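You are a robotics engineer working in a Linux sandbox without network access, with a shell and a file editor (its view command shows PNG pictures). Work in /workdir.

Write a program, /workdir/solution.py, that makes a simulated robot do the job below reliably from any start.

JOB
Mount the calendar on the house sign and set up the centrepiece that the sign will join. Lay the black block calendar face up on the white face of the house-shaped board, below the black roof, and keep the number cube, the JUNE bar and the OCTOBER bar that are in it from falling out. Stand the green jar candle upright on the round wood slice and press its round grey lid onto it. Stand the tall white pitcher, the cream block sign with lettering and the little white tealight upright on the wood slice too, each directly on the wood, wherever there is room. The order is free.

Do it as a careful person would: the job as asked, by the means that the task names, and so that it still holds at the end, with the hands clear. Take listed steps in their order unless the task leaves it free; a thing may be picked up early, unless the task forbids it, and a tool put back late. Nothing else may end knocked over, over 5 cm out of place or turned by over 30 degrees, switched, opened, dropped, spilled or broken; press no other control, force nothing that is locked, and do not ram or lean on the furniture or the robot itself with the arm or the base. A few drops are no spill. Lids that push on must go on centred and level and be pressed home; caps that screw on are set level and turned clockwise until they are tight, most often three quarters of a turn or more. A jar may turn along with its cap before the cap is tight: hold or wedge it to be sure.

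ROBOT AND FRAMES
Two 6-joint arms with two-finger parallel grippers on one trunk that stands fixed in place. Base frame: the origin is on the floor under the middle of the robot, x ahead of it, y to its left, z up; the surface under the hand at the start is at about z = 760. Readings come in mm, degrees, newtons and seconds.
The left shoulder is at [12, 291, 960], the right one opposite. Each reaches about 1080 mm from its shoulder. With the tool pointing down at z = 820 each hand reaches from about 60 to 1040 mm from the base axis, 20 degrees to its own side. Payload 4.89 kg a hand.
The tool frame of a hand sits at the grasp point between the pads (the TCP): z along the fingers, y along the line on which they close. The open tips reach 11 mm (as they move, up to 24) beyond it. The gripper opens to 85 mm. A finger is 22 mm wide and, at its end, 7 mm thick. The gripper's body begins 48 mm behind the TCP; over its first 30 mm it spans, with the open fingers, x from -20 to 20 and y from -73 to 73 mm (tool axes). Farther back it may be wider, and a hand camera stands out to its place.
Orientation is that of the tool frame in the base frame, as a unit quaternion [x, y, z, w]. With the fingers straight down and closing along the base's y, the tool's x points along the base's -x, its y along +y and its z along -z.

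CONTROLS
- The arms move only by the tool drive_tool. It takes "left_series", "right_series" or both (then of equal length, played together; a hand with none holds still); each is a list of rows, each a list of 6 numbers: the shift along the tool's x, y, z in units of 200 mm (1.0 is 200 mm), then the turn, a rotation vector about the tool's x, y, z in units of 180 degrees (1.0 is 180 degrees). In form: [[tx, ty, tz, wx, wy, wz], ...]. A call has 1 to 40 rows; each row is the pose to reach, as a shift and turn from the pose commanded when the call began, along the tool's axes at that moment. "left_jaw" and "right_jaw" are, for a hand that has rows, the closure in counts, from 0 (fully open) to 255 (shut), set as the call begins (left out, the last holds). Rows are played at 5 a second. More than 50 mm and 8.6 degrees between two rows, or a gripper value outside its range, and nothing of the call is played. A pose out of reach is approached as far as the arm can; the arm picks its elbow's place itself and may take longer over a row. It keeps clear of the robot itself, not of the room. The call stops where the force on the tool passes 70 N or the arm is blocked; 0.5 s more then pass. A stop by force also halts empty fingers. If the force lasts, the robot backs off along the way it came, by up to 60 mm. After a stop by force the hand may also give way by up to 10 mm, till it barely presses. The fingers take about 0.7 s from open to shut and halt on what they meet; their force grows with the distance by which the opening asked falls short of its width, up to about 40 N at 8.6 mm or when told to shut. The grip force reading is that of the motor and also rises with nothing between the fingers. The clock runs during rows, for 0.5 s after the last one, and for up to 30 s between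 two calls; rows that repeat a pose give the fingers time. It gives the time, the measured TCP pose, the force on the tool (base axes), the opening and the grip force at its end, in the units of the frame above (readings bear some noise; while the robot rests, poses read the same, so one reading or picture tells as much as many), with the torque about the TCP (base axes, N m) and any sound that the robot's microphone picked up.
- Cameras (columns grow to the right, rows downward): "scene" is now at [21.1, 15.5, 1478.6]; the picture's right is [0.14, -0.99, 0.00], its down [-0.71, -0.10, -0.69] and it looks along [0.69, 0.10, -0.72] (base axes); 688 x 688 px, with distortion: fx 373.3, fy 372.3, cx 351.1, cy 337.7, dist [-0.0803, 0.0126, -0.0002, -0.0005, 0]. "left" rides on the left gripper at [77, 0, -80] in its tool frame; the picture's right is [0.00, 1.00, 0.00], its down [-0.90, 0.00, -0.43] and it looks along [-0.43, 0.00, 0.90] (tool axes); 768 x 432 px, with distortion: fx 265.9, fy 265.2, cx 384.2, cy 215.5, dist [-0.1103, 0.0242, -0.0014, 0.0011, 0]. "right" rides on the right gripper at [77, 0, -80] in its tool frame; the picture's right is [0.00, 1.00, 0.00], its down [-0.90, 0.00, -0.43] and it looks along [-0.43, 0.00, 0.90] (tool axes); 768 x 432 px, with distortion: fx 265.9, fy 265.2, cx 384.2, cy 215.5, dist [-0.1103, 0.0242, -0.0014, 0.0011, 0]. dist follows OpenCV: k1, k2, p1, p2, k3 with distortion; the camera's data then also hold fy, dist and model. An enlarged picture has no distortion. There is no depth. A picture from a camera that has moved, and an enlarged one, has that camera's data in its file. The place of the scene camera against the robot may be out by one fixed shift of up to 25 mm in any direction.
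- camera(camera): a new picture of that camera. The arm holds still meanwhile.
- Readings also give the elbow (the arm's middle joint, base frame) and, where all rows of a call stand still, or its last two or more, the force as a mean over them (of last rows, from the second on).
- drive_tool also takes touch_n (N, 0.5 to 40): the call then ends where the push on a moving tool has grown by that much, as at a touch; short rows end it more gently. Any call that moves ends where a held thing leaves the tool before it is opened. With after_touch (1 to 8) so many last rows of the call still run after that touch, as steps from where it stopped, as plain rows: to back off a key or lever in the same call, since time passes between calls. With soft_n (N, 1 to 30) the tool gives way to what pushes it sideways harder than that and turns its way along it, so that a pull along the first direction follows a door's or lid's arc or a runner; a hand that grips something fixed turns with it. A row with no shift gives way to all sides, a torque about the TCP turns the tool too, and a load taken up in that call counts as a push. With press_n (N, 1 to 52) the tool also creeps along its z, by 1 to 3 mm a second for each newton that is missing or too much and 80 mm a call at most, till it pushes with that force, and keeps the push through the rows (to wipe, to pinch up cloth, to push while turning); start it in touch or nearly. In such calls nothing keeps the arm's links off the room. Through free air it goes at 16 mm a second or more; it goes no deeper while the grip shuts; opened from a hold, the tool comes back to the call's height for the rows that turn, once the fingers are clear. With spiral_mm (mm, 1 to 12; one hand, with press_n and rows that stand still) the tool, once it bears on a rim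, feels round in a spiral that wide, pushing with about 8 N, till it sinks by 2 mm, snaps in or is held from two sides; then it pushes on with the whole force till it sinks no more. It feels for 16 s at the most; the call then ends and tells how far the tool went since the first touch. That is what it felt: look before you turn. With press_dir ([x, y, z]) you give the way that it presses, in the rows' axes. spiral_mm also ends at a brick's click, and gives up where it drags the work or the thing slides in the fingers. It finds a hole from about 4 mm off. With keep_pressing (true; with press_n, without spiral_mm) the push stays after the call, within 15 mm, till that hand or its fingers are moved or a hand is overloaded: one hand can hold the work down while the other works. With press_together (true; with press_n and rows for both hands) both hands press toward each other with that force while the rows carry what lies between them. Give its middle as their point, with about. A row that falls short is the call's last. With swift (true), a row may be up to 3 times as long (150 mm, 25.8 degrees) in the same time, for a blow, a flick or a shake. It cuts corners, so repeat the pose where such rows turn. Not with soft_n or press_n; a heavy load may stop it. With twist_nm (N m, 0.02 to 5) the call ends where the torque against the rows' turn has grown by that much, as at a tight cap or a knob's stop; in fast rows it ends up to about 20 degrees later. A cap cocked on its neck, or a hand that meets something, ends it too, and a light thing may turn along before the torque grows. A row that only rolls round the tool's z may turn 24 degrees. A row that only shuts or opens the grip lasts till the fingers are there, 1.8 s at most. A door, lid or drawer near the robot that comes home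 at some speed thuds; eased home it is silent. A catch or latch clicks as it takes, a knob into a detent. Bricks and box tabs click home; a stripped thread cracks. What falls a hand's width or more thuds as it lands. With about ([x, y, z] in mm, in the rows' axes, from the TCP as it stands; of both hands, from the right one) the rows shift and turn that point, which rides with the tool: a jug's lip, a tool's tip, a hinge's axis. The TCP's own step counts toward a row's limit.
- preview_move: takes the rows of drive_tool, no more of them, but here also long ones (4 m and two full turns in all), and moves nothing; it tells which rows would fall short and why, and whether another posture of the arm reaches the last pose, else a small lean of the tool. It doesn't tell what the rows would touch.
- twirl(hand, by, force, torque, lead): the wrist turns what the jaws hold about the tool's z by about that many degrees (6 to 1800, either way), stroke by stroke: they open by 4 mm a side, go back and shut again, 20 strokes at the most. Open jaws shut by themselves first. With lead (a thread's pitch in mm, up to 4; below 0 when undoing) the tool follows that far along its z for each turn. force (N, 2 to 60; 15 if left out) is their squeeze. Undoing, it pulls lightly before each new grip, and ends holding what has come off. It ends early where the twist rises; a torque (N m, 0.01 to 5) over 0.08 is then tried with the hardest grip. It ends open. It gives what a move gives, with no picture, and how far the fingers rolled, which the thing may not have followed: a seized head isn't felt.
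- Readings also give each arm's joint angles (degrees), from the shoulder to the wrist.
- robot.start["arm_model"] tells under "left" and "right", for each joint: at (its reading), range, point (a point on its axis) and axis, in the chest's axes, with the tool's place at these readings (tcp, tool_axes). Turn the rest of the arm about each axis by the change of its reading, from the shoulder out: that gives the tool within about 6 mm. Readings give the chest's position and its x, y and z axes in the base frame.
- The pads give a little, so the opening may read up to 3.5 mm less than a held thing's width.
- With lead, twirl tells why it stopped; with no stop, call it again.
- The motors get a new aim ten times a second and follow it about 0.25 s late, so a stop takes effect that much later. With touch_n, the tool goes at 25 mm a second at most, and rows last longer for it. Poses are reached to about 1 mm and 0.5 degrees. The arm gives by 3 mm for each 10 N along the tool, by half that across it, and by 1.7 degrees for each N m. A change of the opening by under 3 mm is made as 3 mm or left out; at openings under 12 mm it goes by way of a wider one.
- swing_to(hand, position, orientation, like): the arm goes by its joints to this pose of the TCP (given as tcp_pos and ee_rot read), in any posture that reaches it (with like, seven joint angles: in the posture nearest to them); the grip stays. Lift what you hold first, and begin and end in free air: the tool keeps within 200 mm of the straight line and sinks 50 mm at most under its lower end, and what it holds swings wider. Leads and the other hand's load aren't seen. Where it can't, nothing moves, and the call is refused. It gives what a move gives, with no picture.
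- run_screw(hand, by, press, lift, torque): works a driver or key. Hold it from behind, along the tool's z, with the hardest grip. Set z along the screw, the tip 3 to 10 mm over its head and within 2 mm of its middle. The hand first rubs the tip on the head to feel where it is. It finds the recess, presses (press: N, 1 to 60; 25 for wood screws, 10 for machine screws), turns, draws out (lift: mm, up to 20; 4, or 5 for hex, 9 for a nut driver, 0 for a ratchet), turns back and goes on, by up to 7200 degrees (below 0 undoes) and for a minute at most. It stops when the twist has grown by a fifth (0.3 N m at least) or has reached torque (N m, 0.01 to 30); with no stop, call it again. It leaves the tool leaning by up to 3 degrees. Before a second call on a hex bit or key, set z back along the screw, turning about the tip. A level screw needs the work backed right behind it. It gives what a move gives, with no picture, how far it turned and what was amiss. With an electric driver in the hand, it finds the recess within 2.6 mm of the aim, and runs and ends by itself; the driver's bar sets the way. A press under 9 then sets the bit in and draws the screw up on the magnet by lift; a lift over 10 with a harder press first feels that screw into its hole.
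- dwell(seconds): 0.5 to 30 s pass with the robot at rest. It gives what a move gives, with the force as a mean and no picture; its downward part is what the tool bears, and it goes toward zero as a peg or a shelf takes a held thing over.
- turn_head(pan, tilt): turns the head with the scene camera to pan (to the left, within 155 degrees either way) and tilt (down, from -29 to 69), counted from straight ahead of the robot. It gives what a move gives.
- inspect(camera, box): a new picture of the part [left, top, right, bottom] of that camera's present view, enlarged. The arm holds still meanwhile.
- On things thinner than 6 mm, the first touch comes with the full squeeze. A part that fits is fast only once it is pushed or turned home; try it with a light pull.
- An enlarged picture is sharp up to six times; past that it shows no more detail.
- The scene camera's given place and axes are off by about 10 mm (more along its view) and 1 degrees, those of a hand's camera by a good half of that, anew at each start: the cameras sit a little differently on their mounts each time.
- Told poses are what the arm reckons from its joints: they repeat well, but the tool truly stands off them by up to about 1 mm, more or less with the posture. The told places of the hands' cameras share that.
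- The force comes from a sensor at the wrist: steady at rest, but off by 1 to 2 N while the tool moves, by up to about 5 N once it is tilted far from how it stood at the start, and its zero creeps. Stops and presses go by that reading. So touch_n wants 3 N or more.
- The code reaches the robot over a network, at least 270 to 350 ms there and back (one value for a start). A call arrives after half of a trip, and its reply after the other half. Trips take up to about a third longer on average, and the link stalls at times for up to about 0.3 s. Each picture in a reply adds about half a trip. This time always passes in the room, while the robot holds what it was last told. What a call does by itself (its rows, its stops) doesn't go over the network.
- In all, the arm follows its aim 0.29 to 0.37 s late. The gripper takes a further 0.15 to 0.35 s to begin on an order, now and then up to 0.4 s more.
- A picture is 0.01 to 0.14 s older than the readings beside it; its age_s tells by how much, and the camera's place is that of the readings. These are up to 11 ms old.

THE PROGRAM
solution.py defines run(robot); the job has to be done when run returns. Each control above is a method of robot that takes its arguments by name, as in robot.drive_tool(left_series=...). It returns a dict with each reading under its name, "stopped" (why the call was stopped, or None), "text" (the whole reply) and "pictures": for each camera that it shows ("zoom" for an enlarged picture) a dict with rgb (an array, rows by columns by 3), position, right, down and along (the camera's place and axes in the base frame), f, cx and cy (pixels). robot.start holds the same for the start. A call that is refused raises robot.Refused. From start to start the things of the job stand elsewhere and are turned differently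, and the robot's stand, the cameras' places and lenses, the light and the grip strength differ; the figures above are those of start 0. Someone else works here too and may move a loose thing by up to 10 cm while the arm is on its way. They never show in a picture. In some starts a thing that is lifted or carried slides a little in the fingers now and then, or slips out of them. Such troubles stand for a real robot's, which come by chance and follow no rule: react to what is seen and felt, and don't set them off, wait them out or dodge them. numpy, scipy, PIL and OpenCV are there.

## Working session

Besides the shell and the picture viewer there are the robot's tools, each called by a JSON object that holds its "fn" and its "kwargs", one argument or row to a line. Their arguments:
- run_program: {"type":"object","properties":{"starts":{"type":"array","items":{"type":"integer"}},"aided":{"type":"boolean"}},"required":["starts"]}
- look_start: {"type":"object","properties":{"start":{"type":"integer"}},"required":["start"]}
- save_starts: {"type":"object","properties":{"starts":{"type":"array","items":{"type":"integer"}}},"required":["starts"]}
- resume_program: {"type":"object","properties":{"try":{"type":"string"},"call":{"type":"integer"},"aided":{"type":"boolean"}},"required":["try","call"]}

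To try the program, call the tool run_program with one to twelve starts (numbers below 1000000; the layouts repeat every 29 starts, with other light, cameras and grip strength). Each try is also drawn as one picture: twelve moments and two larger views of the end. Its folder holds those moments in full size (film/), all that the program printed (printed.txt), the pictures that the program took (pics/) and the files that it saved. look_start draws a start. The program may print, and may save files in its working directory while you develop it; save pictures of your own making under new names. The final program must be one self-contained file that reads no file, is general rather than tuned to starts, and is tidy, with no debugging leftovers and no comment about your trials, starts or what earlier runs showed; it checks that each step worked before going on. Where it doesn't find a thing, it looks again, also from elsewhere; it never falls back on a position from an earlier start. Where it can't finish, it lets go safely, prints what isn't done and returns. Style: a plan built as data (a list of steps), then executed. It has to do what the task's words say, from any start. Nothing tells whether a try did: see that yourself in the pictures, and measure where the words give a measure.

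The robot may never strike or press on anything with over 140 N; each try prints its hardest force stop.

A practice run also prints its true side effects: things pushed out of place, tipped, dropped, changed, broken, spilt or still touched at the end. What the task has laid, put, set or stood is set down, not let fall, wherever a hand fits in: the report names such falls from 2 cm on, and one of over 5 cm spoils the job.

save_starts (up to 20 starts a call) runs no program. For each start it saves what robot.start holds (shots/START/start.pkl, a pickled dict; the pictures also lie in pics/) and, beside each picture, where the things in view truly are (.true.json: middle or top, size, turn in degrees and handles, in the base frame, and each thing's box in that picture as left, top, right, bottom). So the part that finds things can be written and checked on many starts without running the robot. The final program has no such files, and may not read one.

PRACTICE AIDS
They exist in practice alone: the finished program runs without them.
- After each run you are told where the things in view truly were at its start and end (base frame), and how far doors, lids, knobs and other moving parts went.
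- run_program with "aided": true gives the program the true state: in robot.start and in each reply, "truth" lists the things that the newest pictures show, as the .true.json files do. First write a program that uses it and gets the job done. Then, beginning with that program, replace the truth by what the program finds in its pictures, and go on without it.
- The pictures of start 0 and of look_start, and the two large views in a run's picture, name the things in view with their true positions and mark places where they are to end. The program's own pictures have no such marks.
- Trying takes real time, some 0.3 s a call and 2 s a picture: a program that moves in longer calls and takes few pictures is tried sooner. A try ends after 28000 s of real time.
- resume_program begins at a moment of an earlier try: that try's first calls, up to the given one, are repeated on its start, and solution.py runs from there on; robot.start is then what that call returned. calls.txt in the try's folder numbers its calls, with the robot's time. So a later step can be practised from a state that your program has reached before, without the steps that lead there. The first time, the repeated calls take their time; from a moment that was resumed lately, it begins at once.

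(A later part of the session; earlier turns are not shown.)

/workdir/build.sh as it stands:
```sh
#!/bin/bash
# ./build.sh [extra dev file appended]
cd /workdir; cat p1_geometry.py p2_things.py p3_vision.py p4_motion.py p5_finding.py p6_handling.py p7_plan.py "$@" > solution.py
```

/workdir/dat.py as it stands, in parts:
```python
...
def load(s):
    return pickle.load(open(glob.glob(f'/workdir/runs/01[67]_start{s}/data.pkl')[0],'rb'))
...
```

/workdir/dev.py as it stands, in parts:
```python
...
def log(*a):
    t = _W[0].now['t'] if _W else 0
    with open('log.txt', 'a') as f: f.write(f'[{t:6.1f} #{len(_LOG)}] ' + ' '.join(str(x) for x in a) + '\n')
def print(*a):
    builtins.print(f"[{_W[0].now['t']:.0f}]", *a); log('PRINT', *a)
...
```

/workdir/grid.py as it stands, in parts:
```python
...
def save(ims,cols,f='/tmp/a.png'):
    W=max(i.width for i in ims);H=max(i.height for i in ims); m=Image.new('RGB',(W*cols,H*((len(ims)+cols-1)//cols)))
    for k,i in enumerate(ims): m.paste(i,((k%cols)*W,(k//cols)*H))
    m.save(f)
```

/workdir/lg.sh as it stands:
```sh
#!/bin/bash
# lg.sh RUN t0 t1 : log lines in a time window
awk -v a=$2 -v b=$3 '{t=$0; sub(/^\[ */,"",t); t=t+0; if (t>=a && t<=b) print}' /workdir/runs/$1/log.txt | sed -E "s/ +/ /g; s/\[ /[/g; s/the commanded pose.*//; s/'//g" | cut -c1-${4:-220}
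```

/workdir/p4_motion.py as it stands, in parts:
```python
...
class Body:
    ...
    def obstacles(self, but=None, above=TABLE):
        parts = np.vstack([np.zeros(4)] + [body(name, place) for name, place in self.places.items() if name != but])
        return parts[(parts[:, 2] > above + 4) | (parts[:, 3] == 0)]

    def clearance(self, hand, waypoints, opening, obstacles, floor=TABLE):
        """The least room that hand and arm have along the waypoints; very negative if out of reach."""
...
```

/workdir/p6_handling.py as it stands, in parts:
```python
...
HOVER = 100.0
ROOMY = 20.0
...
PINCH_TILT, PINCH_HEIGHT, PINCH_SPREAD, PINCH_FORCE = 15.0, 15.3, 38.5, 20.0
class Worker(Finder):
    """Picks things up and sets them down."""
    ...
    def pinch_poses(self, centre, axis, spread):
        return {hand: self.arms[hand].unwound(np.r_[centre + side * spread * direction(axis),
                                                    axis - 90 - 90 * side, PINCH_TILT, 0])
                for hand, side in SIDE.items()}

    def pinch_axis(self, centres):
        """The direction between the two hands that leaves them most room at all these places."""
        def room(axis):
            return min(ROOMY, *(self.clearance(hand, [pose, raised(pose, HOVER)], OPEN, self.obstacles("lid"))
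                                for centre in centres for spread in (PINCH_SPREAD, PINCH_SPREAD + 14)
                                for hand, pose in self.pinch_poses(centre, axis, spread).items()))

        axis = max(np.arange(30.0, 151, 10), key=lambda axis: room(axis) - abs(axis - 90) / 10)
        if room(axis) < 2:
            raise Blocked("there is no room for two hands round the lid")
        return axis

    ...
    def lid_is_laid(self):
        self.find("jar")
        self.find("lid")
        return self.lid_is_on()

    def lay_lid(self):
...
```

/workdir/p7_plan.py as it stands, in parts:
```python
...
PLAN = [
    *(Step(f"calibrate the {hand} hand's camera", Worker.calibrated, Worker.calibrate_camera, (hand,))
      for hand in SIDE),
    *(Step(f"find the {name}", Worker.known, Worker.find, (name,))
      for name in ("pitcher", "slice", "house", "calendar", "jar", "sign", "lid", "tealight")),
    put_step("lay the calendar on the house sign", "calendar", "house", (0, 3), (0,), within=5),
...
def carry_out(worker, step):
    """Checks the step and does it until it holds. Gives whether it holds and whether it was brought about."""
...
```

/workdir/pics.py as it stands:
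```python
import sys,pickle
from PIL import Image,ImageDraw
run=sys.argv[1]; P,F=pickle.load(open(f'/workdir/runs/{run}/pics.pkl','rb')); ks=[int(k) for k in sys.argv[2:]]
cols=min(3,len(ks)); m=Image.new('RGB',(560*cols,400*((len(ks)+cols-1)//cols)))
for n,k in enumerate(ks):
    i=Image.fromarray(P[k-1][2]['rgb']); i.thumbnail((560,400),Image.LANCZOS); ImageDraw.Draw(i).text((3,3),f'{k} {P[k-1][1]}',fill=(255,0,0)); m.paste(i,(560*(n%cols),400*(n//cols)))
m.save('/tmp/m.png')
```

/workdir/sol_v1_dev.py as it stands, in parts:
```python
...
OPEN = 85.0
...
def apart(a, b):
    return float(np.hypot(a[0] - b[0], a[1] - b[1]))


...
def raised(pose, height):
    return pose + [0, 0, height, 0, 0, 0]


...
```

{"fn": "run_program", "kwargs": {
  "starts": [300,301,302,303,304,305,306,307,308,309]
}}

```text
start 300: the program ran to its end; ended at 600 s after 241 calls; force stops 0; side effects: none; picture: runs/029_start300/film.png
truly, at the start (base frame, mm): block calendar middle [966.0, 121.0, 777.0], turned -84.0 degrees; house sign front top [1015.0, -87.0, 765.0], turned -102.0 degrees; jar candle middle [700.0, -240.0, 804.0], turned -90.0 degrees; wood slice top [670.0, 20.0, 785.0], turned -90.0 degrees; white pitcher middle [556.0, 528.0, 890.0], turned -20.0 degrees; block sign middle [659.0, -481.0, 797.0], turned -68.0 degrees; tealight middle [887.0, -206.0, 768.0], turned -99.0 degrees; candle lid middle [560.0, -240.0, 767.0], turned -90.0 degrees
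truly, at the end (base frame, mm): block calendar middle [1018.0, -88.0, 782.0], turned -102.0 degrees; house sign front top [1015.0, -87.0, 765.0], turned -102.0 degrees; jar candle middle [692.0, -54.0, 829.0], turned -89.0 degrees; wood slice top [670.0, 20.0, 785.0], turned -90.0 degrees; white pitcher middle [705.0, 106.0, 915.0], turned -45.0 degrees; block sign middle [582.0, 28.0, 822.0], turned -90.0 degrees; tealight middle [774.0, 9.0, 793.0], turned -99.0 degrees
truly, parts that move: loaded glue stick slides from 0 (shut) to 126 (open) mm: 0 at the start, 0 to 0 on the way, 0 at the end; glue gun trigger turns from 0 (shut) to 17 (open) degrees: -0 at the start, -0 to -0 on the way, -0 at the end; feed carriage slides from 0 (shut) to 5 (open) mm: -0 at the start, -0 to -0 on the way, -0 at the end; outlet switch turns from -9 (shut) to 9 (open) degrees: 9 at the start, 9 to 9 on the way, 9 at the end
[600] All done.

start 301: the program ran to its end; ended at 670 s after 273 calls; force stops 0; side effects: none; picture: runs/029_start301/film.png
truly, at the start (base frame, mm): block calendar middle [906.0, 130.0, 777.0], turned 164.0 degrees; house sign front top [965.0, -87.0, 765.0], turned -102.0 degrees; jar candle middle [659.0, -272.0, 804.0], turned 22.0 degrees; wood slice top [620.0, 20.0, 785.0], turned -90.0 degrees; white pitcher middle [649.0, 330.0, 890.0], turned -179.0 degrees; block sign middle [571.0, -423.0, 797.0], turned 26.0 degrees; tealight middle [782.0, -197.0, 768.0], turned 34.0 degrees; candle lid middle [510.0, -240.0, 767.0], turned -90.0 degrees; wood slice middle [623.0, 20.0, 772.0], turned -90.0 degrees
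truly, at the end (base frame, mm): block calendar middle [969.0, -86.0, 782.0], turned -102.0 degrees; house sign front top [965.0, -87.0, 765.0], turned -102.0 degrees; jar candle middle [642.0, -55.0, 829.0], turned 23.0 degrees; wood slice top [620.0, 20.0, 785.0], turned -90.0 degrees; white pitcher middle [658.0, 83.0, 915.0], turned -106.0 degrees; block sign middle [533.0, 31.0, 822.0], turned 90.0 degrees; tealight middle [723.0, 11.0, 793.0], turned 29.0 degrees
truly, parts that move: loaded glue stick slides from 0 (shut) to 126 (open) mm: 0 at the start, 0 to 0 on the way, 0 at the end; glue gun trigger turns from 0 (shut) to 17 (open) degrees: -0 at the start, -0 to -0 on the way, -0 at the end; feed carriage slides from 0 (shut) to 5 (open) mm: -0 at the start, -0 to -0 on the way, -0 at the end; outlet switch turns from -9 (shut) to 9 (open) degrees: 9 at the start, 9 to 9 on the way, 9 at the end
[313] stand the tealight on the wood slice: the fingers closed to 32 mm, not on the tealight
[670] All done.

start 302: the program ran to its end; ended at 546 s after 230 calls; force stops 0; side effects: none; picture: runs/029_start302/film.png
truly, at the start (base frame, mm): block calendar middle [873.0, 160.0, 777.0], turned -142.0 degrees; house sign front top [915.0, -37.0, 765.0], turned -102.0 degrees; jar candle middle [600.0, -190.0, 804.0], turned -90.0 degrees; wood slice top [570.0, 70.0, 785.0], turned -90.0 degrees; white pitcher middle [514.0, 341.0, 890.0], turned -108.0 degrees; block sign middle [452.0, -453.0, 797.0], turned -64.0 degrees; tealight middle [521.0, -282.0, 768.0], turned -82.0 degrees; wood slice middle [573.0, 70.0, 772.0], turned -90.0 degrees; candle lid middle [460.0, -190.0, 767.0], turned -90.0 degrees; wood offcut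 middle [719.0, 191.0, 764.0], turned -105.0 degrees; wood offcut middle [745.0, 243.0, 764.0], turned -50.0 degrees
truly, at the end (base frame, mm): block calendar middle [917.0, -38.0, 782.0], turned -102.0 degrees; house sign front top [915.0, -37.0, 765.0], turned -102.0 degrees; jar candle middle [593.0, -5.0, 829.0], turned -90.0 degrees; wood slice top [570.0, 70.0, 785.0], turned -90.0 degrees; white pitcher middle [613.0, 136.0, 915.0], turned -107.0 degrees; block sign middle [482.0, 80.0, 822.0], turned -90.0 degrees; tealight middle [673.0, 58.0, 793.0], turned -141.0 degrees
truly, parts that move: loaded glue stick slides from 0 (shut) to 126 (open) mm: 0 at the start, 0 to 0 on the way, 0 at the end; glue gun trigger turns from 0 (shut) to 17 (open) degrees: -0 at the start, -0 to -0 on the way, -0 at the end; feed carriage slides from 0 (shut) to 5 (open) mm: -0 at the start, -0 to -0 on the way, -0 at the end; outlet switch turns from -9 (shut) to 9 (open) degrees: 9 at the start, 9 to 9 on the way, 9 at the end
[546] All done.

start 303: the program ran to its end; ended at 584 s after 250 calls; force stops 0; side effects: none; picture: runs/029_start303/film.png
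truly, at the start (base frame, mm): block calendar middle [919.0, 73.0, 777.0], turned 104.0 degrees; house sign front top [965.0, -87.0, 765.0], turned -102.0 degrees; jar candle middle [650.0, -240.0, 804.0], turned -90.0 degrees; wood slice top [620.0, 20.0, 785.0], turned -90.0 degrees; white pitcher middle [593.0, 428.0, 890.0], turned -20.0 degrees; block sign middle [511.0, -356.0, 797.0], turned -24.0 degrees; tealight middle [833.0, -143.0, 768.0], turned -90.0 degrees; candle lid middle [510.0, -240.0, 767.0], turned -90.0 degrees; wood slice middle [623.0, 20.0, 772.0], turned -90.0 degrees
truly, at the end (base frame, mm): block calendar middle [970.0, -86.0, 782.0], turned -103.0 degrees; house sign front top [965.0, -87.0, 765.0], turned -102.0 degrees; jar candle middle [644.0, -56.0, 829.0], turned -92.0 degrees; wood slice top [620.0, 20.0, 785.0], turned -90.0 degrees; white pitcher middle [656.0, 104.0, 915.0], turned -46.0 degrees; block sign middle [534.0, 27.0, 822.0], turned 90.0 degrees; tealight middle [723.0, 9.0, 793.0], turned -89.0 degrees
truly, parts that move: loaded glue stick slides from 0 (shut) to 126 (open) mm: 0 at the start, 0 to 0 on the way, 0 at the end; glue gun trigger turns from 0 (shut) to 17 (open) degrees: -0 at the start, -0 to -0 on the way, -0 at the end; feed carriage slides from 0 (shut) to 5 (open) mm: -0 at the start, -0 to -0 on the way, -0 at the end
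[584] All done.

start 304: the program ran to its end; ended at 558 s after 229 calls; force stops 0; side effects: none; picture: runs/029_start304/film.png
truly, at the start (base frame, mm): block calendar middle [867.0, 152.0, 777.0], turned 174.0 degrees; house sign front top [915.0, -87.0, 765.0], turned -102.0 degrees; jar candle middle [602.0, -261.0, 804.0], turned -102.0 degrees; wood slice top [570.0, 20.0, 785.0], turned -90.0 degrees; white pitcher middle [550.0, 320.0, 890.0], turned -90.0 degrees; block sign middle [495.0, -469.0, 797.0], turned 157.0 degrees; tealight middle [780.0, -118.0, 768.0], turned 91.0 degrees; candle lid middle [460.0, -240.0, 767.0], turned -90.0 degrees; glue gun trigger middle [816.0, -378.0, 776.0], turned to -0.0 degrees (shut 0.0, open 17.0); wood slice middle [573.0, 20.0, 772.0], turned -90.0 degrees; loaded glue stick middle [834.0, -261.0, 776.0], slid to 0.0 (shut 0.0, open 126.0); glue gun middle [813.0, -389.0, 776.0], turned -67.0 degrees; glue gun cord middle [735.0, -559.0, 768.0]
truly, at the end (base frame, mm): block calendar middle [921.0, -91.0, 782.0], turned -103.0 degrees; house sign front top [915.0, -87.0, 765.0], turned -102.0 degrees; jar candle middle [594.0, -57.0, 829.0], turned -103.0 degrees; wood slice top [570.0, 20.0, 785.0], turned -90.0 degrees; white pitcher middle [614.0, 92.0, 915.0], turned -89.0 degrees; block sign middle [484.0, 26.0, 822.0], turned -90.0 degrees; tealight middle [674.0, 7.0, 793.0], turned 91.0 degrees
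truly, parts that move: glue gun trigger turns from 0 (shut) to 17 (open) degrees: -0 at the start, -0 to -0 on the way, -0 at the end; loaded glue stick slides from 0 (shut) to 126 (open) mm: 0 at the start, 0 to 0 on the way, 0 at the end; feed carriage slides from 0 (shut) to 5 (open) mm: -0 at the start, -0 to -0 on the way, -0 at the end; outlet switch turns from -9 (shut) to 9 (open) degrees: 9 at the start, 9 to 9 on the way, 9 at the end
[558] All done.

start 305: the program ran to its end; ended at 592 s after 244 calls; force stops 0; side effects: none; picture: runs/029_start305/film.png
truly, at the start (base frame, mm): block calendar middle [896.0, 151.0, 777.0], turned 94.0 degrees; house sign front top [915.0, -37.0, 765.0], turned -102.0 degrees; jar candle middle [584.0, -201.0, 804.0], turned 95.0 degrees; wood slice top [570.0, 70.0, 785.0], turned -90.0 degrees; white pitcher middle [554.0, 513.0, 890.0], turned 82.0 degrees; block sign middle [547.0, -500.0, 797.0], turned -163.0 degrees; tealight middle [776.0, -38.0, 768.0], turned -112.0 degrees; candle lid middle [460.0, -190.0, 767.0], turned -90.0 degrees; glue gun trigger middle [816.0, -328.0, 776.0], turned to -0.0 degrees (shut 0.0, open 17.0); glue gun cord middle [735.0, -509.0, 768.0]; glue gun middle [813.0, -339.0, 776.0], turned -67.0 degrees; loaded glue stick middle [834.0, -211.0, 776.0], slid to 0.0 (shut 0.0, open 126.0); rough plaque middle [730.0, 580.0, 766.0], turned -95.0 degrees
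truly, at the end (base frame, mm): block calendar middle [918.0, -38.0, 782.0], turned -102.0 degrees; house sign front top [915.0, -37.0, 765.0], turned -102.0 degrees; jar candle middle [592.0, -6.0, 829.0], turned 96.0 degrees; wood slice top [570.0, 70.0, 785.0], turned -90.0 degrees; white pitcher middle [573.0, 146.0, 915.0], turned 60.0 degrees; block sign middle [481.0, 79.0, 822.0], turned -90.0 degrees; tealight middle [672.0, 58.0, 793.0], turned -112.0 degrees
truly, parts that move: glue gun trigger turns from 0 (shut) to 17 (open) degrees: -0 at the start, -0 to -0 on the way, -0 at the end; loaded glue stick slides from 0 (shut) to 126 (open) mm: 0 at the start, 0 to 0 on the way, 0 at the end; feed carriage slides from 0 (shut) to 5 (open) mm: -0 at the start, -0 to -0 on the way, -0 at the end; outlet switch turns from -9 (shut) to 9 (open) degrees: 9 at the start, 9 to 9 on the way, 9 at the end
[591] All done.

start 306: the program ran to its end; ended at 582 s after 249 calls; force stops 0; side effects: none; picture: runs/029_start306/film.png
truly, at the start (base frame, mm): block calendar middle [840.0, 86.0, 777.0], turned 85.0 degrees; house sign front top [915.0, -87.0, 765.0], turned -102.0 degrees; jar candle middle [583.0, -227.0, 804.0], turned -91.0 degrees; wood slice top [570.0, 20.0, 785.0], turned -90.0 degrees; white pitcher middle [466.0, 387.0, 890.0], turned -85.0 degrees; block sign middle [564.0, -405.0, 797.0], turned 48.0 degrees; tealight middle [779.0, -189.0, 768.0], turned 167.0 degrees; glue gun cord middle [735.0, -559.0, 768.0]; glue gun trigger middle [816.0, -378.0, 776.0], turned to -0.0 degrees (shut 0.0, open 17.0); glue gun middle [813.0, -389.0, 776.0], turned -67.0 degrees; wood slice middle [573.0, 20.0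, 772.0], turned -90.0 degrees; wood offcut middle [719.0, 142.0, 764.0], turned -105.0 degrees; candle lid middle [460.0, -240.0, 767.0], turned -90.0 degrees; wood offcut middle [745.0, 193.0, 764.0], turned -50.0 degrees; loaded glue stick middle [834.0, -261.0, 776.0], slid to 0.0 (shut 0.0, open 126.0); drip tile middle [910.0, -452.0, 762.0], turned -67.0 degrees
truly, at the end (base frame, mm): block calendar middle [918.0, -89.0, 782.0], turned -103.0 degrees; house sign front top [915.0, -87.0, 765.0], turned -102.0 degrees; jar candle middle [593.0, -56.0, 829.0], turned -91.0 degrees; wood slice top [570.0, 20.0, 785.0], turned -90.0 degrees; white pitcher middle [613.0, 92.0, 915.0], turned -90.0 degrees; block sign middle [482.0, 28.0, 822.0], turned -90.0 degrees; tealight middle [671.0, 8.0, 793.0], turned -149.0 degrees
truly, parts that move: glue gun trigger turns from 0 (shut) to 17 (open) degrees: -0 at the start, -0 to -0 on the way, -0 at the end; loaded glue stick slides from 0 (shut) to 126 (open) mm: 0 at the start, 0 to 0 on the way, 0 at the end; feed carriage slides from 0 (shut) to 5 (open) mm: -0 at the start, -0 to -0 on the way, -0 at the end; outlet switch turns from -9 (shut) to 9 (open) degrees: 9 at the start, 9 to 9 on the way, 9 at the end
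[582] All done.

start 307: the program ran to its end; ended at 646 s after 264 calls; force stops 0; side effects: none; picture: runs/029_start307/film.png
truly, at the start (base frame, mm): block calendar middle [895.0, 66.0, 777.0], turned 40.0 degrees; house sign front top [915.0, -137.0, 765.0], turned -102.0 degrees; jar candle middle [596.0, -362.0, 804.0], turned -87.0 degrees; wood slice top [570.0, -30.0, 785.0], turned -90.0 degrees; white pitcher middle [573.0, 333.0, 890.0], turned -174.0 degrees; block sign middle [611.0, -594.0, 797.0], turned -64.0 degrees; tealight middle [702.0, -282.0, 768.0], turned 167.0 degrees; wood slice middle [573.0, -30.0, 772.0], turned -90.0 degrees; glue gun trigger middle [815.0, -428.0, 776.0], turned to -0.0 degrees (shut 0.0, open 17.0); glue gun middle [813.0, -439.0, 776.0], turned -67.0 degrees; wood offcut middle [719.0, 91.0, 764.0], turned -105.0 degrees; candle lid middle [460.0, -290.0, 767.0], turned -90.0 degrees; loaded glue stick middle [834.0, -312.0, 776.0], slid to 0.0 (shut 0.0, open 126.0); wood offcut middle [745.0, 143.0, 764.0], turned -50.0 degrees; glue gun cord middle [735.0, -609.0, 768.0]; blank plaque middle [735.0, 280.0, 766.0], turned -86.0 degrees
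truly, at the end (base frame, mm): block calendar middle [917.0, -139.0, 782.0], turned -103.0 degrees; house sign front top [915.0, -137.0, 765.0], turned -102.0 degrees; jar candle middle [591.0, -106.0, 829.0], turned -91.0 degrees; wood slice top [570.0, -30.0, 785.0], turned -90.0 degrees; white pitcher middle [614.0, 31.0, 915.0], turned -106.0 degrees; block sign middle [482.0, -20.0, 822.0], turned -90.0 degrees; tealight middle [672.0, -42.0, 793.0], turned 126.0 degrees
truly, parts that move: glue gun trigger turns from 0 (shut) to 17 (open) degrees: -0 at the start, -0 to -0 on the way, -0 at the end; loaded glue stick slides from 0 (shut) to 126 (open) mm: 0 at the start, 0 to 0 on the way, 0 at the end; feed carriage slides from 0 (shut) to 5 (open) mm: -0 at the start, -0 to -0 on the way, -0 at the end; outlet switch turns from -9 (shut) to 9 (open) degrees: 9 at the start, 9 to 9 on the way, 9 at the end
[282] stand the tealight on the wood slice: the fingers closed to 32 mm, not on the tealight
[646] All done.

start 308: the program ran to its end; ended at 670 s after 272 calls; force stops 0; side effects: none; picture: runs/029_start308/film.png
truly, at the start (base frame, mm): block calendar middle [943.0, 52.0, 777.0], turned 35.0 degrees; house sign front top [915.0, -137.0, 765.0], turned -102.0 degrees; jar candle middle [583.0, -359.0, 804.0], turned 86.0 degrees; wood slice top [570.0, -30.0, 785.0], turned -90.0 degrees; white pitcher middle [547.0, 337.0, 890.0], turned -96.0 degrees; block sign middle [576.0, -585.0, 797.0], turned -125.0 degrees; tealight middle [772.0, -241.0, 768.0], turned -27.0 degrees; wood slice middle [573.0, -30.0, 772.0], turned -90.0 degrees; glue gun cord middle [735.0, -609.0, 768.0]; glue gun trigger middle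 [815.0, -428.0, 776.0], turned to -0.0 degrees (shut 0.0, open 17.0); wood offcut middle [719.0, 91.0, 764.0], turned -105.0 degrees; glue gun middle [813.0, -439.0, 776.0], turned -67.0 degrees; candle lid middle [460.0, -290.0, 767.0], turned -90.0 degrees; wood offcut middle [745.0, 143.0, 764.0], turned -50.0 degrees; loaded glue stick middle [834.0, -312.0, 776.0], slid to 0.0 (shut 0.0, open 126.0); blank plaque middle [735.0, 280.0, 766.0], turned -86.0 degrees
truly, at the end (base frame, mm): block calendar middle [918.0, -138.0, 782.0], turned -103.0 degrees; house sign front top [915.0, -137.0, 765.0], turned -102.0 degrees; jar candle middle [592.0, -105.0, 829.0], turned 87.0 degrees; wood slice top [570.0, -30.0, 785.0], turned -90.0 degrees; white pitcher middle [614.0, 38.0, 915.0], turned -106.0 degrees; block sign middle [482.0, -21.0, 822.0], turned -90.0 degrees; tealight middle [671.0, -41.0, 793.0], turned -72.0 degrees
truly, parts that move: glue gun trigger turns from 0 (shut) to 17 (open) degrees: -0 at the start, -0 to -0 on the way, -0 at the end; loaded glue stick slides from 0 (shut) to 126 (open) mm: 0 at the start, 0 to 0 on the way, 0 at the end; feed carriage slides from 0 (shut) to 5 (open) mm: -0 at the start, -0 to -0 on the way, -0 at the end; outlet switch turns from -9 (shut) to 9 (open) degrees: 9 at the start, 9 to 9 on the way, 9 at the end
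[669] All done.

start 309: the program ran to its end; ended at 651 s after 274 calls; force stops 0; side effects: none; picture: runs/029_start309/film.png
truly, at the start (base frame, mm): block calendar middle [921.0, 76.0, 777.0], turned 79.0 degrees; house sign front top [965.0, -137.0, 765.0], turned -102.0 degrees; jar candle middle [650.0, -290.0, 804.0], turned -90.0 degrees; wood slice top [620.0, -30.0, 785.0], turned -90.0 degrees; white pitcher middle [581.0, 382.0, 890.0], turned 75.0 degrees; block sign middle [487.0, -390.0, 797.0], turned -16.0 degrees; tealight middle [826.0, -193.0, 768.0], turned 102.0 degrees; candle lid middle [510.0, -290.0, 767.0], turned -90.0 degrees; wood slice middle [623.0, -30.0, 772.0], turned -90.0 degrees; wood offcut middle [769.0, 91.0, 764.0], turned -105.0 degrees
truly, at the end (base frame, mm): block calendar middle [967.0, -139.0, 782.0], turned -102.0 degrees; house sign front top [965.0, -137.0, 765.0], turned -102.0 degrees; jar candle middle [643.0, -107.0, 829.0], turned -91.0 degrees; wood slice top [620.0, -30.0, 785.0], turned -90.0 degrees; white pitcher middle [627.0, 49.0, 915.0], turned 60.0 degrees; block sign middle [533.0, -22.0, 822.0], turned 90.0 degrees; tealight middle [722.0, -42.0, 793.0], turned 57.0 degrees
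truly, parts that move: loaded glue stick slides from 0 (shut) to 126 (open) mm: 0 at the start, 0 to 0 on the way, 0 at the end; glue gun trigger turns from 0 (shut) to 17 (open) degrees: -0 at the start, -0 to -0 on the way, -0 at the end; feed carriage slides from 0 (shut) to 5 (open) mm: -0 at the start, -0 to -0 on the way, -0 at the end
[651] All done.
```

```bash
cd /workdir && python odd.py 029 && python - <<'E'
import pickle,glob,re
from PIL import Image,ImageDraw
# last pictures of the calendar and of the lid in each run
ims=[]
for d in sorted(glob.glob('runs/029*')):
    P,F=pickle.load(open(d+'/pics.pkl','rb')); L=open(d+'/log.txt').read()
    k=int(re.findall(r'locate calendar pic (\d+)',L)[-1]); i=Image.fromarray(P[k-1][2]['rgb']); w,h=i.size
    i=i.crop((w*0.25,0,w*0.75,h)); i.thumbnail((300,340),Image.LANCZOS); ImageDraw.Draw(i).text((3,3),d[-3:],fill=(255,0,0)); ims.append(i)
m=Image.new('RGB',(1500,680))
for n,i in enumerate(ims): m.paste(i,(300*(n%5),340*(n//5)))
m.save('/tmp/m.png')
E
```

```text
029_start300 440.3 heard: snap | press z908
029_start301 177.8 pitcher down -25 | 312.7  the fingers closed to 32 mm, not on the tealight | 543.7 heard: snap | press z908
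029_start302 414.5 heard: snap | press z908
029_start303 178.8 calendar down +7 | 225.8 calendar down +10 | 315.3 jar down +8 | 440.1 heard: snap | press z908
029_start304 196.9 calendar down +9 | 348.5 sign down +4 | press z909 | 450.2 heard: snap
029_start305 press z908 | 482.5 heard: snap
029_start306 450.4 heard: snap | press z908
029_start307 202.7 calendar down +4 | 243.8 calendar down +10 | 282.0  the fingers closed to 32 mm, not on the tealight | 419.4 sign down +10 | 504.6 heard: snap | press z908
029_start308 146.3 locate sign pic23 0.10 | 150.1 locate sign pic24 0.36 | 154.1 locate sign pic25 0.05 | 157.0 locate sign pic26 0.20 | 171.1 locate sign pic30 0.33 | 174.1 locate sign pic31 0.25 | 178.2 locate sign pic32 0.32 | 182.4 locate sign pic33 0.17 | 185.3 locate sign pic34 0.20 | press z908 | 558.9 heard: snap
029_start309 177.7 pitcher down -25 | 359.2 jar STOP in row 11 (right hand): the force on the tool changed by as mu | 368.8 jar down +12 | 497.5 heard: snap | press z907
```

View /tmp/m.png

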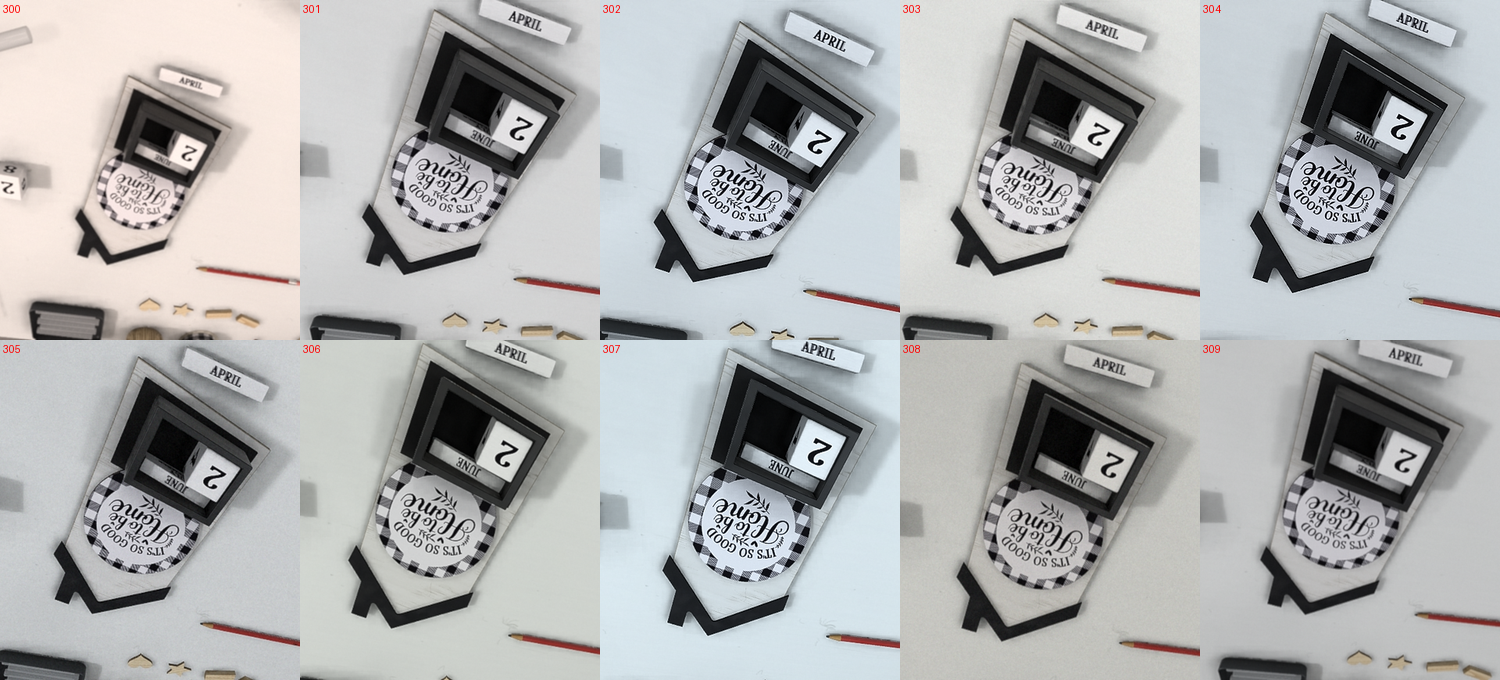

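```bash
cd /workdir && ./lg.sh 029_start308 110 215 150 | grep -v drive; python pics.py 029_start308 15 16 17
```

```text
[125.0 #47] locate calendar pic 21 0.66 [942.9 51.4 760. 34.1] near [916. 90. 785. 35.]
[135.3 #50] locate jar pic 22 1.00 [583.3 -358.6 760. 0. ] near [604. -330. 760. 0.]
[146.3 #53] locate sign pic 23 0.10 [683.4 476.4 760. 84. ] near [610. 462. 760. 40.]
[150.1 #55] locate sign pic 24 0.36 [620.6 296.8 760. 105. ] near [511. 387. 765. 35.]
[154.1 #57] locate sign pic 25 0.05 [679.3 282. 760. 94.6] near [620.6 296.8 760. 105. ]
[157.0 #59] locate sign pic 26 0.20 [705.2 468.9 760. 85.2] near [751. 444. 760. 30.]
[171.1 #66] locate sign pic 30 0.33 [557.4 301.6 760. 68.8] near [586. 441. 785. 40.]
[174.1 #68] locate sign pic 31 0.25 [561.5 418. 760. 119.5] near [557.4 301.6 760. 68.8]
[178.2 #70] locate sign pic 32 0.32 [618.9 299.5 760. 104.9] near [511. 387. 765. 35.]
[182.4 #72] locate sign pic 33 0.17 [736.2 435.3 760. 84.9] near [618.9 299.5 760. 104.9]
[185.3 #74] locate sign pic 34 0.20 [705.9 480.6 760. 85. ] near [748. 441. 760. 30.]
[192.1 #77] locate sign pic 35 0.94 [576.1 -584.6 760. 55.6] near [500. -600. 760. 0.]
[194.2 #79] locate sign pic 36 0.97 [576.1 -584.8 760. 55.5] near [576.1 -584.6 760. 55.6]
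[204.5 #86] locate lid pic 40 0.94 [460.3 -289.5 760. 0. ] near [418. -231. 845. 0.]
[207.8 #88] locate lid pic 41 0.97 [460.3 -289.7 760. 0. ] near [460.3 -289.5 760. 0. ]
[211.4 #90] locate tealight pic 42 0.92 [772.4 -240.3 760. 0. ] near [790. -207. 760. 0.]
[214.0 #92] locate house pic 43 0.94 [915.6 -136.5 760. 257.4] near [915.6 -136.6 760. 257.5]
```

View /tmp/m.png

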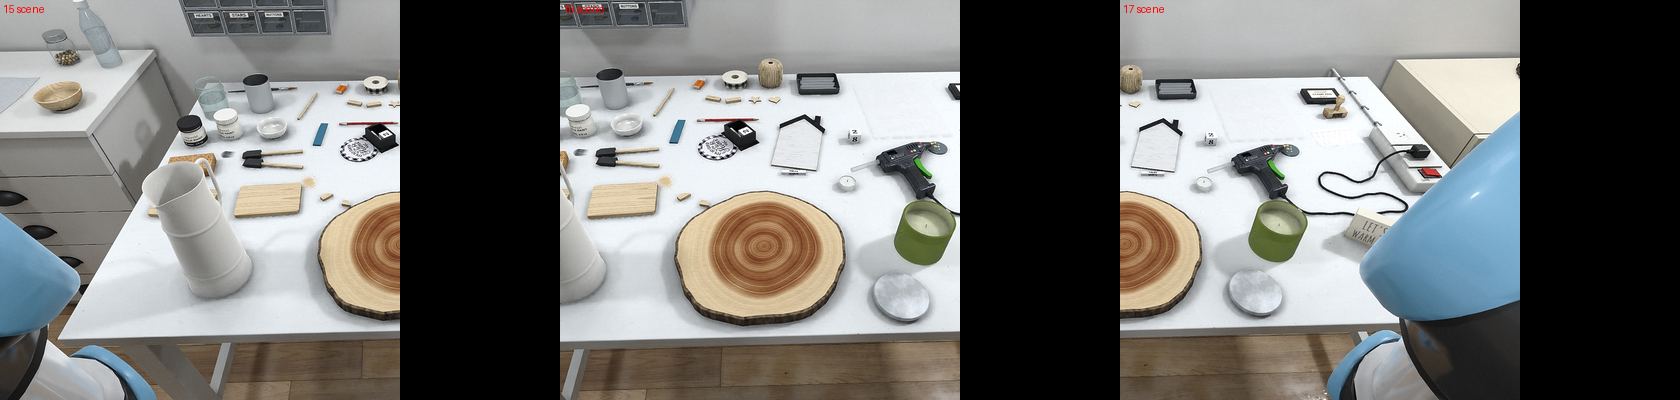

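```bash
cd /workdir && grep -n "locate lid" runs/029_start300/log.txt | head -4 | cut -c1-120 && cat > exp_state.py <<'E'
import re
def restore(robot, run, call):
    if 'arm_model' not in robot.start:
        s = pickle.load(open('/workdir/shots/0/start.pkl', 'rb')); robot.start['arm_model'] = s['arm_model']
    robot.start.setdefault('pictures', {}).setdefault('scene', pickle.load(open('/workdir/shots/0/start.pkl', 'rb'))['pictures']['scene'])
    w = Worker(robot); w.fixes = pickle.load(open(f'/workdir/runs/{run}/pics.pkl', 'rb'))[1]
    for l in open(f'/workdir/runs/{run}/log.txt'):
        m = re.search(r'#(\d+)\] locate (\w+) pic \d+ ([\d.]+) \[(.*?)\]', l)
        if m and int(m[1]) <= call and float(m[3]) > 0.6: w.places[m[2]] = np.array([float(x) for x in m[4].split()])
    return w
E
cat > exp3.py <<'E'
def run(robot):
    w = restore(robot, '029_start300', CALL)
    true = w.places['jar'].copy()
    w.places['jar'] = true + [3.5, 3, 0, 0]
    w.lay_lid(); w.places['jar'] = true
    print(w.lid_is_laid(), w.places['lid'] - true)
    print(carry_out(w, PLAN[-2]), w.lid_fast, w.places['lid'] - true)
E
```

```text
36:[ 150.4 #54] locate lid pic 24 0.73 [ 561.  -240.3  760.     0. ] near [ 481. -195.  845.    0.]
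38:[ 152.6 #56] locate lid pic 25 0.95 [ 559.2 -239.1  760.     0. ] near [ 561.  -240.3  760.     0. ]
128:[ 371.1 #142] locate lid pic 48 0.95 [ 559.4 -239.2  760.     0. ] near [ 559.2 -239.1  760.     0. ]
166:[ 452.3 #180] locate lid pic 50 0.99 [690.4 -53.1 870.    0. ] near [692.3 -54.3 870.    0. ]
```

```bash
cd /workdir && sed -i 's/CALL/142/' exp3.py && ./build.sh dev.py exp_state.py exp3.py && sed -n 140,144p runs/029_start300/calls.txt | cut -c1-150
```

```text
140 368.5 s inspect
141 371.1 s drive_tool
142 371.4 s inspect
143 375.6 s drive_tool
144 380.6 s drive_tool
```

{"fn": "resume_program", "kwargs": {
  "try": "029_start300",
  "call": 142
}}

```text
start 300: the program ran to its end; ended at 452 s after 40 calls; force stops 0; side effects: none; picture: runs/030_start300/film.png
truly, at the start (base frame, mm): block calendar middle [966.0, 121.0, 777.0], turned -84.0 degrees; house sign front top [1015.0, -87.0, 765.0], turned -102.0 degrees; jar candle middle [700.0, -240.0, 804.0], turned -90.0 degrees; wood slice top [670.0, 20.0, 785.0], turned -90.0 degrees; white pitcher middle [556.0, 528.0, 890.0], turned -20.0 degrees; block sign middle [659.0, -481.0, 797.0], turned -68.0 degrees; tealight middle [887.0, -206.0, 768.0], turned -99.0 degrees; candle lid middle [560.0, -240.0, 767.0], turned -90.0 degrees
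truly, at the end (base frame, mm): block calendar middle [1018.0, -88.0, 782.0], turned -102.0 degrees; house sign front top [1015.0, -87.0, 765.0], turned -102.0 degrees; jar candle middle [693.0, -55.0, 829.0], turned -90.0 degrees; wood slice top [670.0, 20.0, 785.0], turned -90.0 degrees; white pitcher middle [556.0, 528.0, 890.0], turned -20.0 degrees; block sign middle [582.0, 28.0, 822.0], turned -90.0 degrees; tealight middle [774.0, 9.0, 793.0], turned -99.0 degrees; candle lid middle [695.0, -53.0, 879.0], turned -88.0 degrees; wood slice middle [673.0, 20.0, 772.0], turned -90.0 degrees; month bar middle [919.0, -68.0, 765.0], turned 87.0 degrees; wood offcut middle [819.0, 142.0, 764.0], turned -105.0 degrees; low digit cube middle [970.0, -59.0, 782.0], turned -102.0 degrees; month bar middle [987.0, -79.0, 782.0], turned -104.0 degrees; month bar middle [988.0, -80.0, 773.0], turned -102.0 degrees; wood offcut middle [845.0, 193.0, 764.0], turned -50.0 degrees; loaded glue stick middle [934.0, -261.0, 776.0], slid to 0.0 (shut 0.0, open 126.0)
truly, parts that move: loaded glue stick slides from 0 (shut) to 126 (open) mm: 0 at the start, 0 to 0 on the way, 0 at the end; glue gun trigger turns from 0 (shut) to 17 (open) degrees: -0 at the start, -0 to -0 on the way, -0 at the end; outlet switch turns from -9 (shut) to 9 (open) degrees: 9 at the start, 9 to 9 on the way, 9 at the end
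[448] True [ 1.8  2.9 85.   0. ]
[451] press the lid home: there is no room for two hands round the lid
[451] (False, False) False [ 1.7  3.1 85.   0. ]
```

```bash
cd /workdir && python - <<'E'
f='p6_handling.py'; s=open(f).read()
a=s.index('        def room(axis):'); b=s.index('        axis = max(np.arange')
s=s[:a]+'''        def beside(centre):
            return np.array([part for part in self.obstacles("lid") if apart(part, centre) > 20])

        def room(axis):
            return min(ROOMY, *(self.clearance(hand, [pose, raised(pose, HOVER)], OPEN, beside(centre))
                                for centre in centres for spread in (PINCH_SPREAD, PINCH_SPREAD + 14)
                                for hand, pose in self.pinch_poses(centre, axis, spread).items()))

'''+s[b:]
open(f,'w').write(s)
E
./build.sh dev.py exp_state.py exp3.py
```

```text
(no output)
```

{"fn": "resume_program", "kwargs": {
  "try": "029_start300",
  "call": 142
}}

```text
start 300: the program ran to its end; ended at 497 s after 56 calls; force stops 0; side effects: none; picture: runs/031_start300/film.png
truly, at the start (base frame, mm): block calendar middle [966.0, 121.0, 777.0], turned -84.0 degrees; house sign front top [1015.0, -87.0, 765.0], turned -102.0 degrees; jar candle middle [700.0, -240.0, 804.0], turned -90.0 degrees; wood slice top [670.0, 20.0, 785.0], turned -90.0 degrees; white pitcher middle [556.0, 528.0, 890.0], turned -20.0 degrees; block sign middle [659.0, -481.0, 797.0], turned -68.0 degrees; tealight middle [887.0, -206.0, 768.0], turned -99.0 degrees; candle lid middle [560.0, -240.0, 767.0], turned -90.0 degrees
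truly, at the end (base frame, mm): block calendar middle [1018.0, -88.0, 782.0], turned -102.0 degrees; jar candle middle [693.0, -51.0, 829.0], turned -91.0 degrees; wood slice top [670.0, 20.0, 785.0], turned -90.0 degrees; white pitcher middle [556.0, 528.0, 890.0], turned -20.0 degrees; block sign middle [582.0, 28.0, 822.0], turned -90.0 degrees; tealight middle [774.0, 9.0, 793.0], turned -99.0 degrees; candle lid middle [693.0, -51.0, 876.0], turned -92.0 degrees; wood slice middle [673.0, 20.0, 772.0], turned -90.0 degrees; month bar middle [919.0, -68.0, 765.0], turned 87.0 degrees; wood offcut middle [819.0, 142.0, 764.0], turned -105.0 degrees; low digit cube middle [970.0, -59.0, 782.0], turned -102.0 degrees; month bar middle [987.0, -79.0, 782.0], turned -104.0 degrees; wood offcut middle [845.0, 193.0, 764.0], turned -50.0 degrees; loaded glue stick middle [934.0, -261.0, 776.0], slid to 0.0 (shut 0.0, open 126.0); house sign middle [1053.0, -96.0, 764.0], turned -102.0 degrees; glue gun middle [913.0, -389.0, 776.0], turned -67.0 degrees
truly, parts that move: loaded glue stick slides from 0 (shut) to 126 (open) mm: 0 at the start, 0 to 0 on the way, 0 at the end
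[440] True [ 1.7  3.7 85.   0. ]
[496] (True, True) True [ 0.  0. 85.  0.]
```

```bash
cd /workdir && cat > exp3.py <<'E'
def run(robot):
    w = restore(robot, '029_start300', 142)
    true = w.places['jar'].copy()
    w.places['jar'] = true + [0, 150, 0, 0]
    try: w.lay_lid()
    except Trouble as t: print(t, w.places['lid'])
    w.places['jar'] = true
    print(carry_out(w, PLAN[-3]), carry_out(w, PLAN[-2]), w.lid_fast, w.places['lid'] - true)
E
./build.sh dev.py exp_state.py exp3.py
```

```text
(no output)
```

{"fn": "resume_program", "kwargs": {
  "try": "029_start300",
  "call": 142
}}

```text
start 300: the program ran to its end; ended at 589 s after 103 calls; force stops 0; side effects: none; picture: runs/032_start300/film.png
truly, at the start (base frame, mm): block calendar middle [966.0, 121.0, 777.0], turned -84.0 degrees; house sign front top [1015.0, -87.0, 765.0], turned -102.0 degrees; jar candle middle [700.0, -240.0, 804.0], turned -90.0 degrees; wood slice top [670.0, 20.0, 785.0], turned -90.0 degrees; white pitcher middle [556.0, 528.0, 890.0], turned -20.0 degrees; block sign middle [659.0, -481.0, 797.0], turned -68.0 degrees; tealight middle [887.0, -206.0, 768.0], turned -99.0 degrees; candle lid middle [560.0, -240.0, 767.0], turned -90.0 degrees
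truly, at the end (base frame, mm): block calendar middle [1018.0, -88.0, 782.0], turned -102.0 degrees; jar candle middle [693.0, -54.0, 829.0], turned -90.0 degrees; wood slice top [670.0, 20.0, 785.0], turned -90.0 degrees; white pitcher middle [556.0, 528.0, 890.0], turned -20.0 degrees; block sign middle [582.0, 28.0, 822.0], turned -90.0 degrees; tealight middle [774.0, 9.0, 793.0], turned -99.0 degrees; candle lid middle [693.0, -54.0, 876.0], turned -89.0 degrees; wood slice middle [673.0, 20.0, 772.0], turned -90.0 degrees; month bar middle [919.0, -68.0, 765.0], turned 87.0 degrees; wood offcut middle [819.0, 142.0, 764.0], turned -105.0 degrees; wood offcut middle [845.0, 193.0, 764.0], turned -50.0 degrees; loaded glue stick middle [934.0, -261.0, 776.0], slid to 0.0 (shut 0.0, open 126.0); house sign middle [1053.0, -96.0, 764.0], turned -102.0 degrees; glue gun middle [913.0, -389.0, 776.0], turned -67.0 degrees; glue gun trigger middle [916.0, -378.0, 776.0], turned to -0.0 degrees (shut 0.0, open 17.0)
truly, parts that move: loaded glue stick slides from 0 (shut) to 126 (open) mm: 0 at the start, 0 to 0 on the way, 0 at the end; glue gun trigger turns from 0 (shut) to 17 (open) degrees: -0 at the start, -0 to -0 on the way, -0 at the end
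[474] the lid did not come to rest [ 559.4 -239.2  760.     0. ]
[589] (True, True) (True, True) True [-1.1  0.7 85.   0. ]
```

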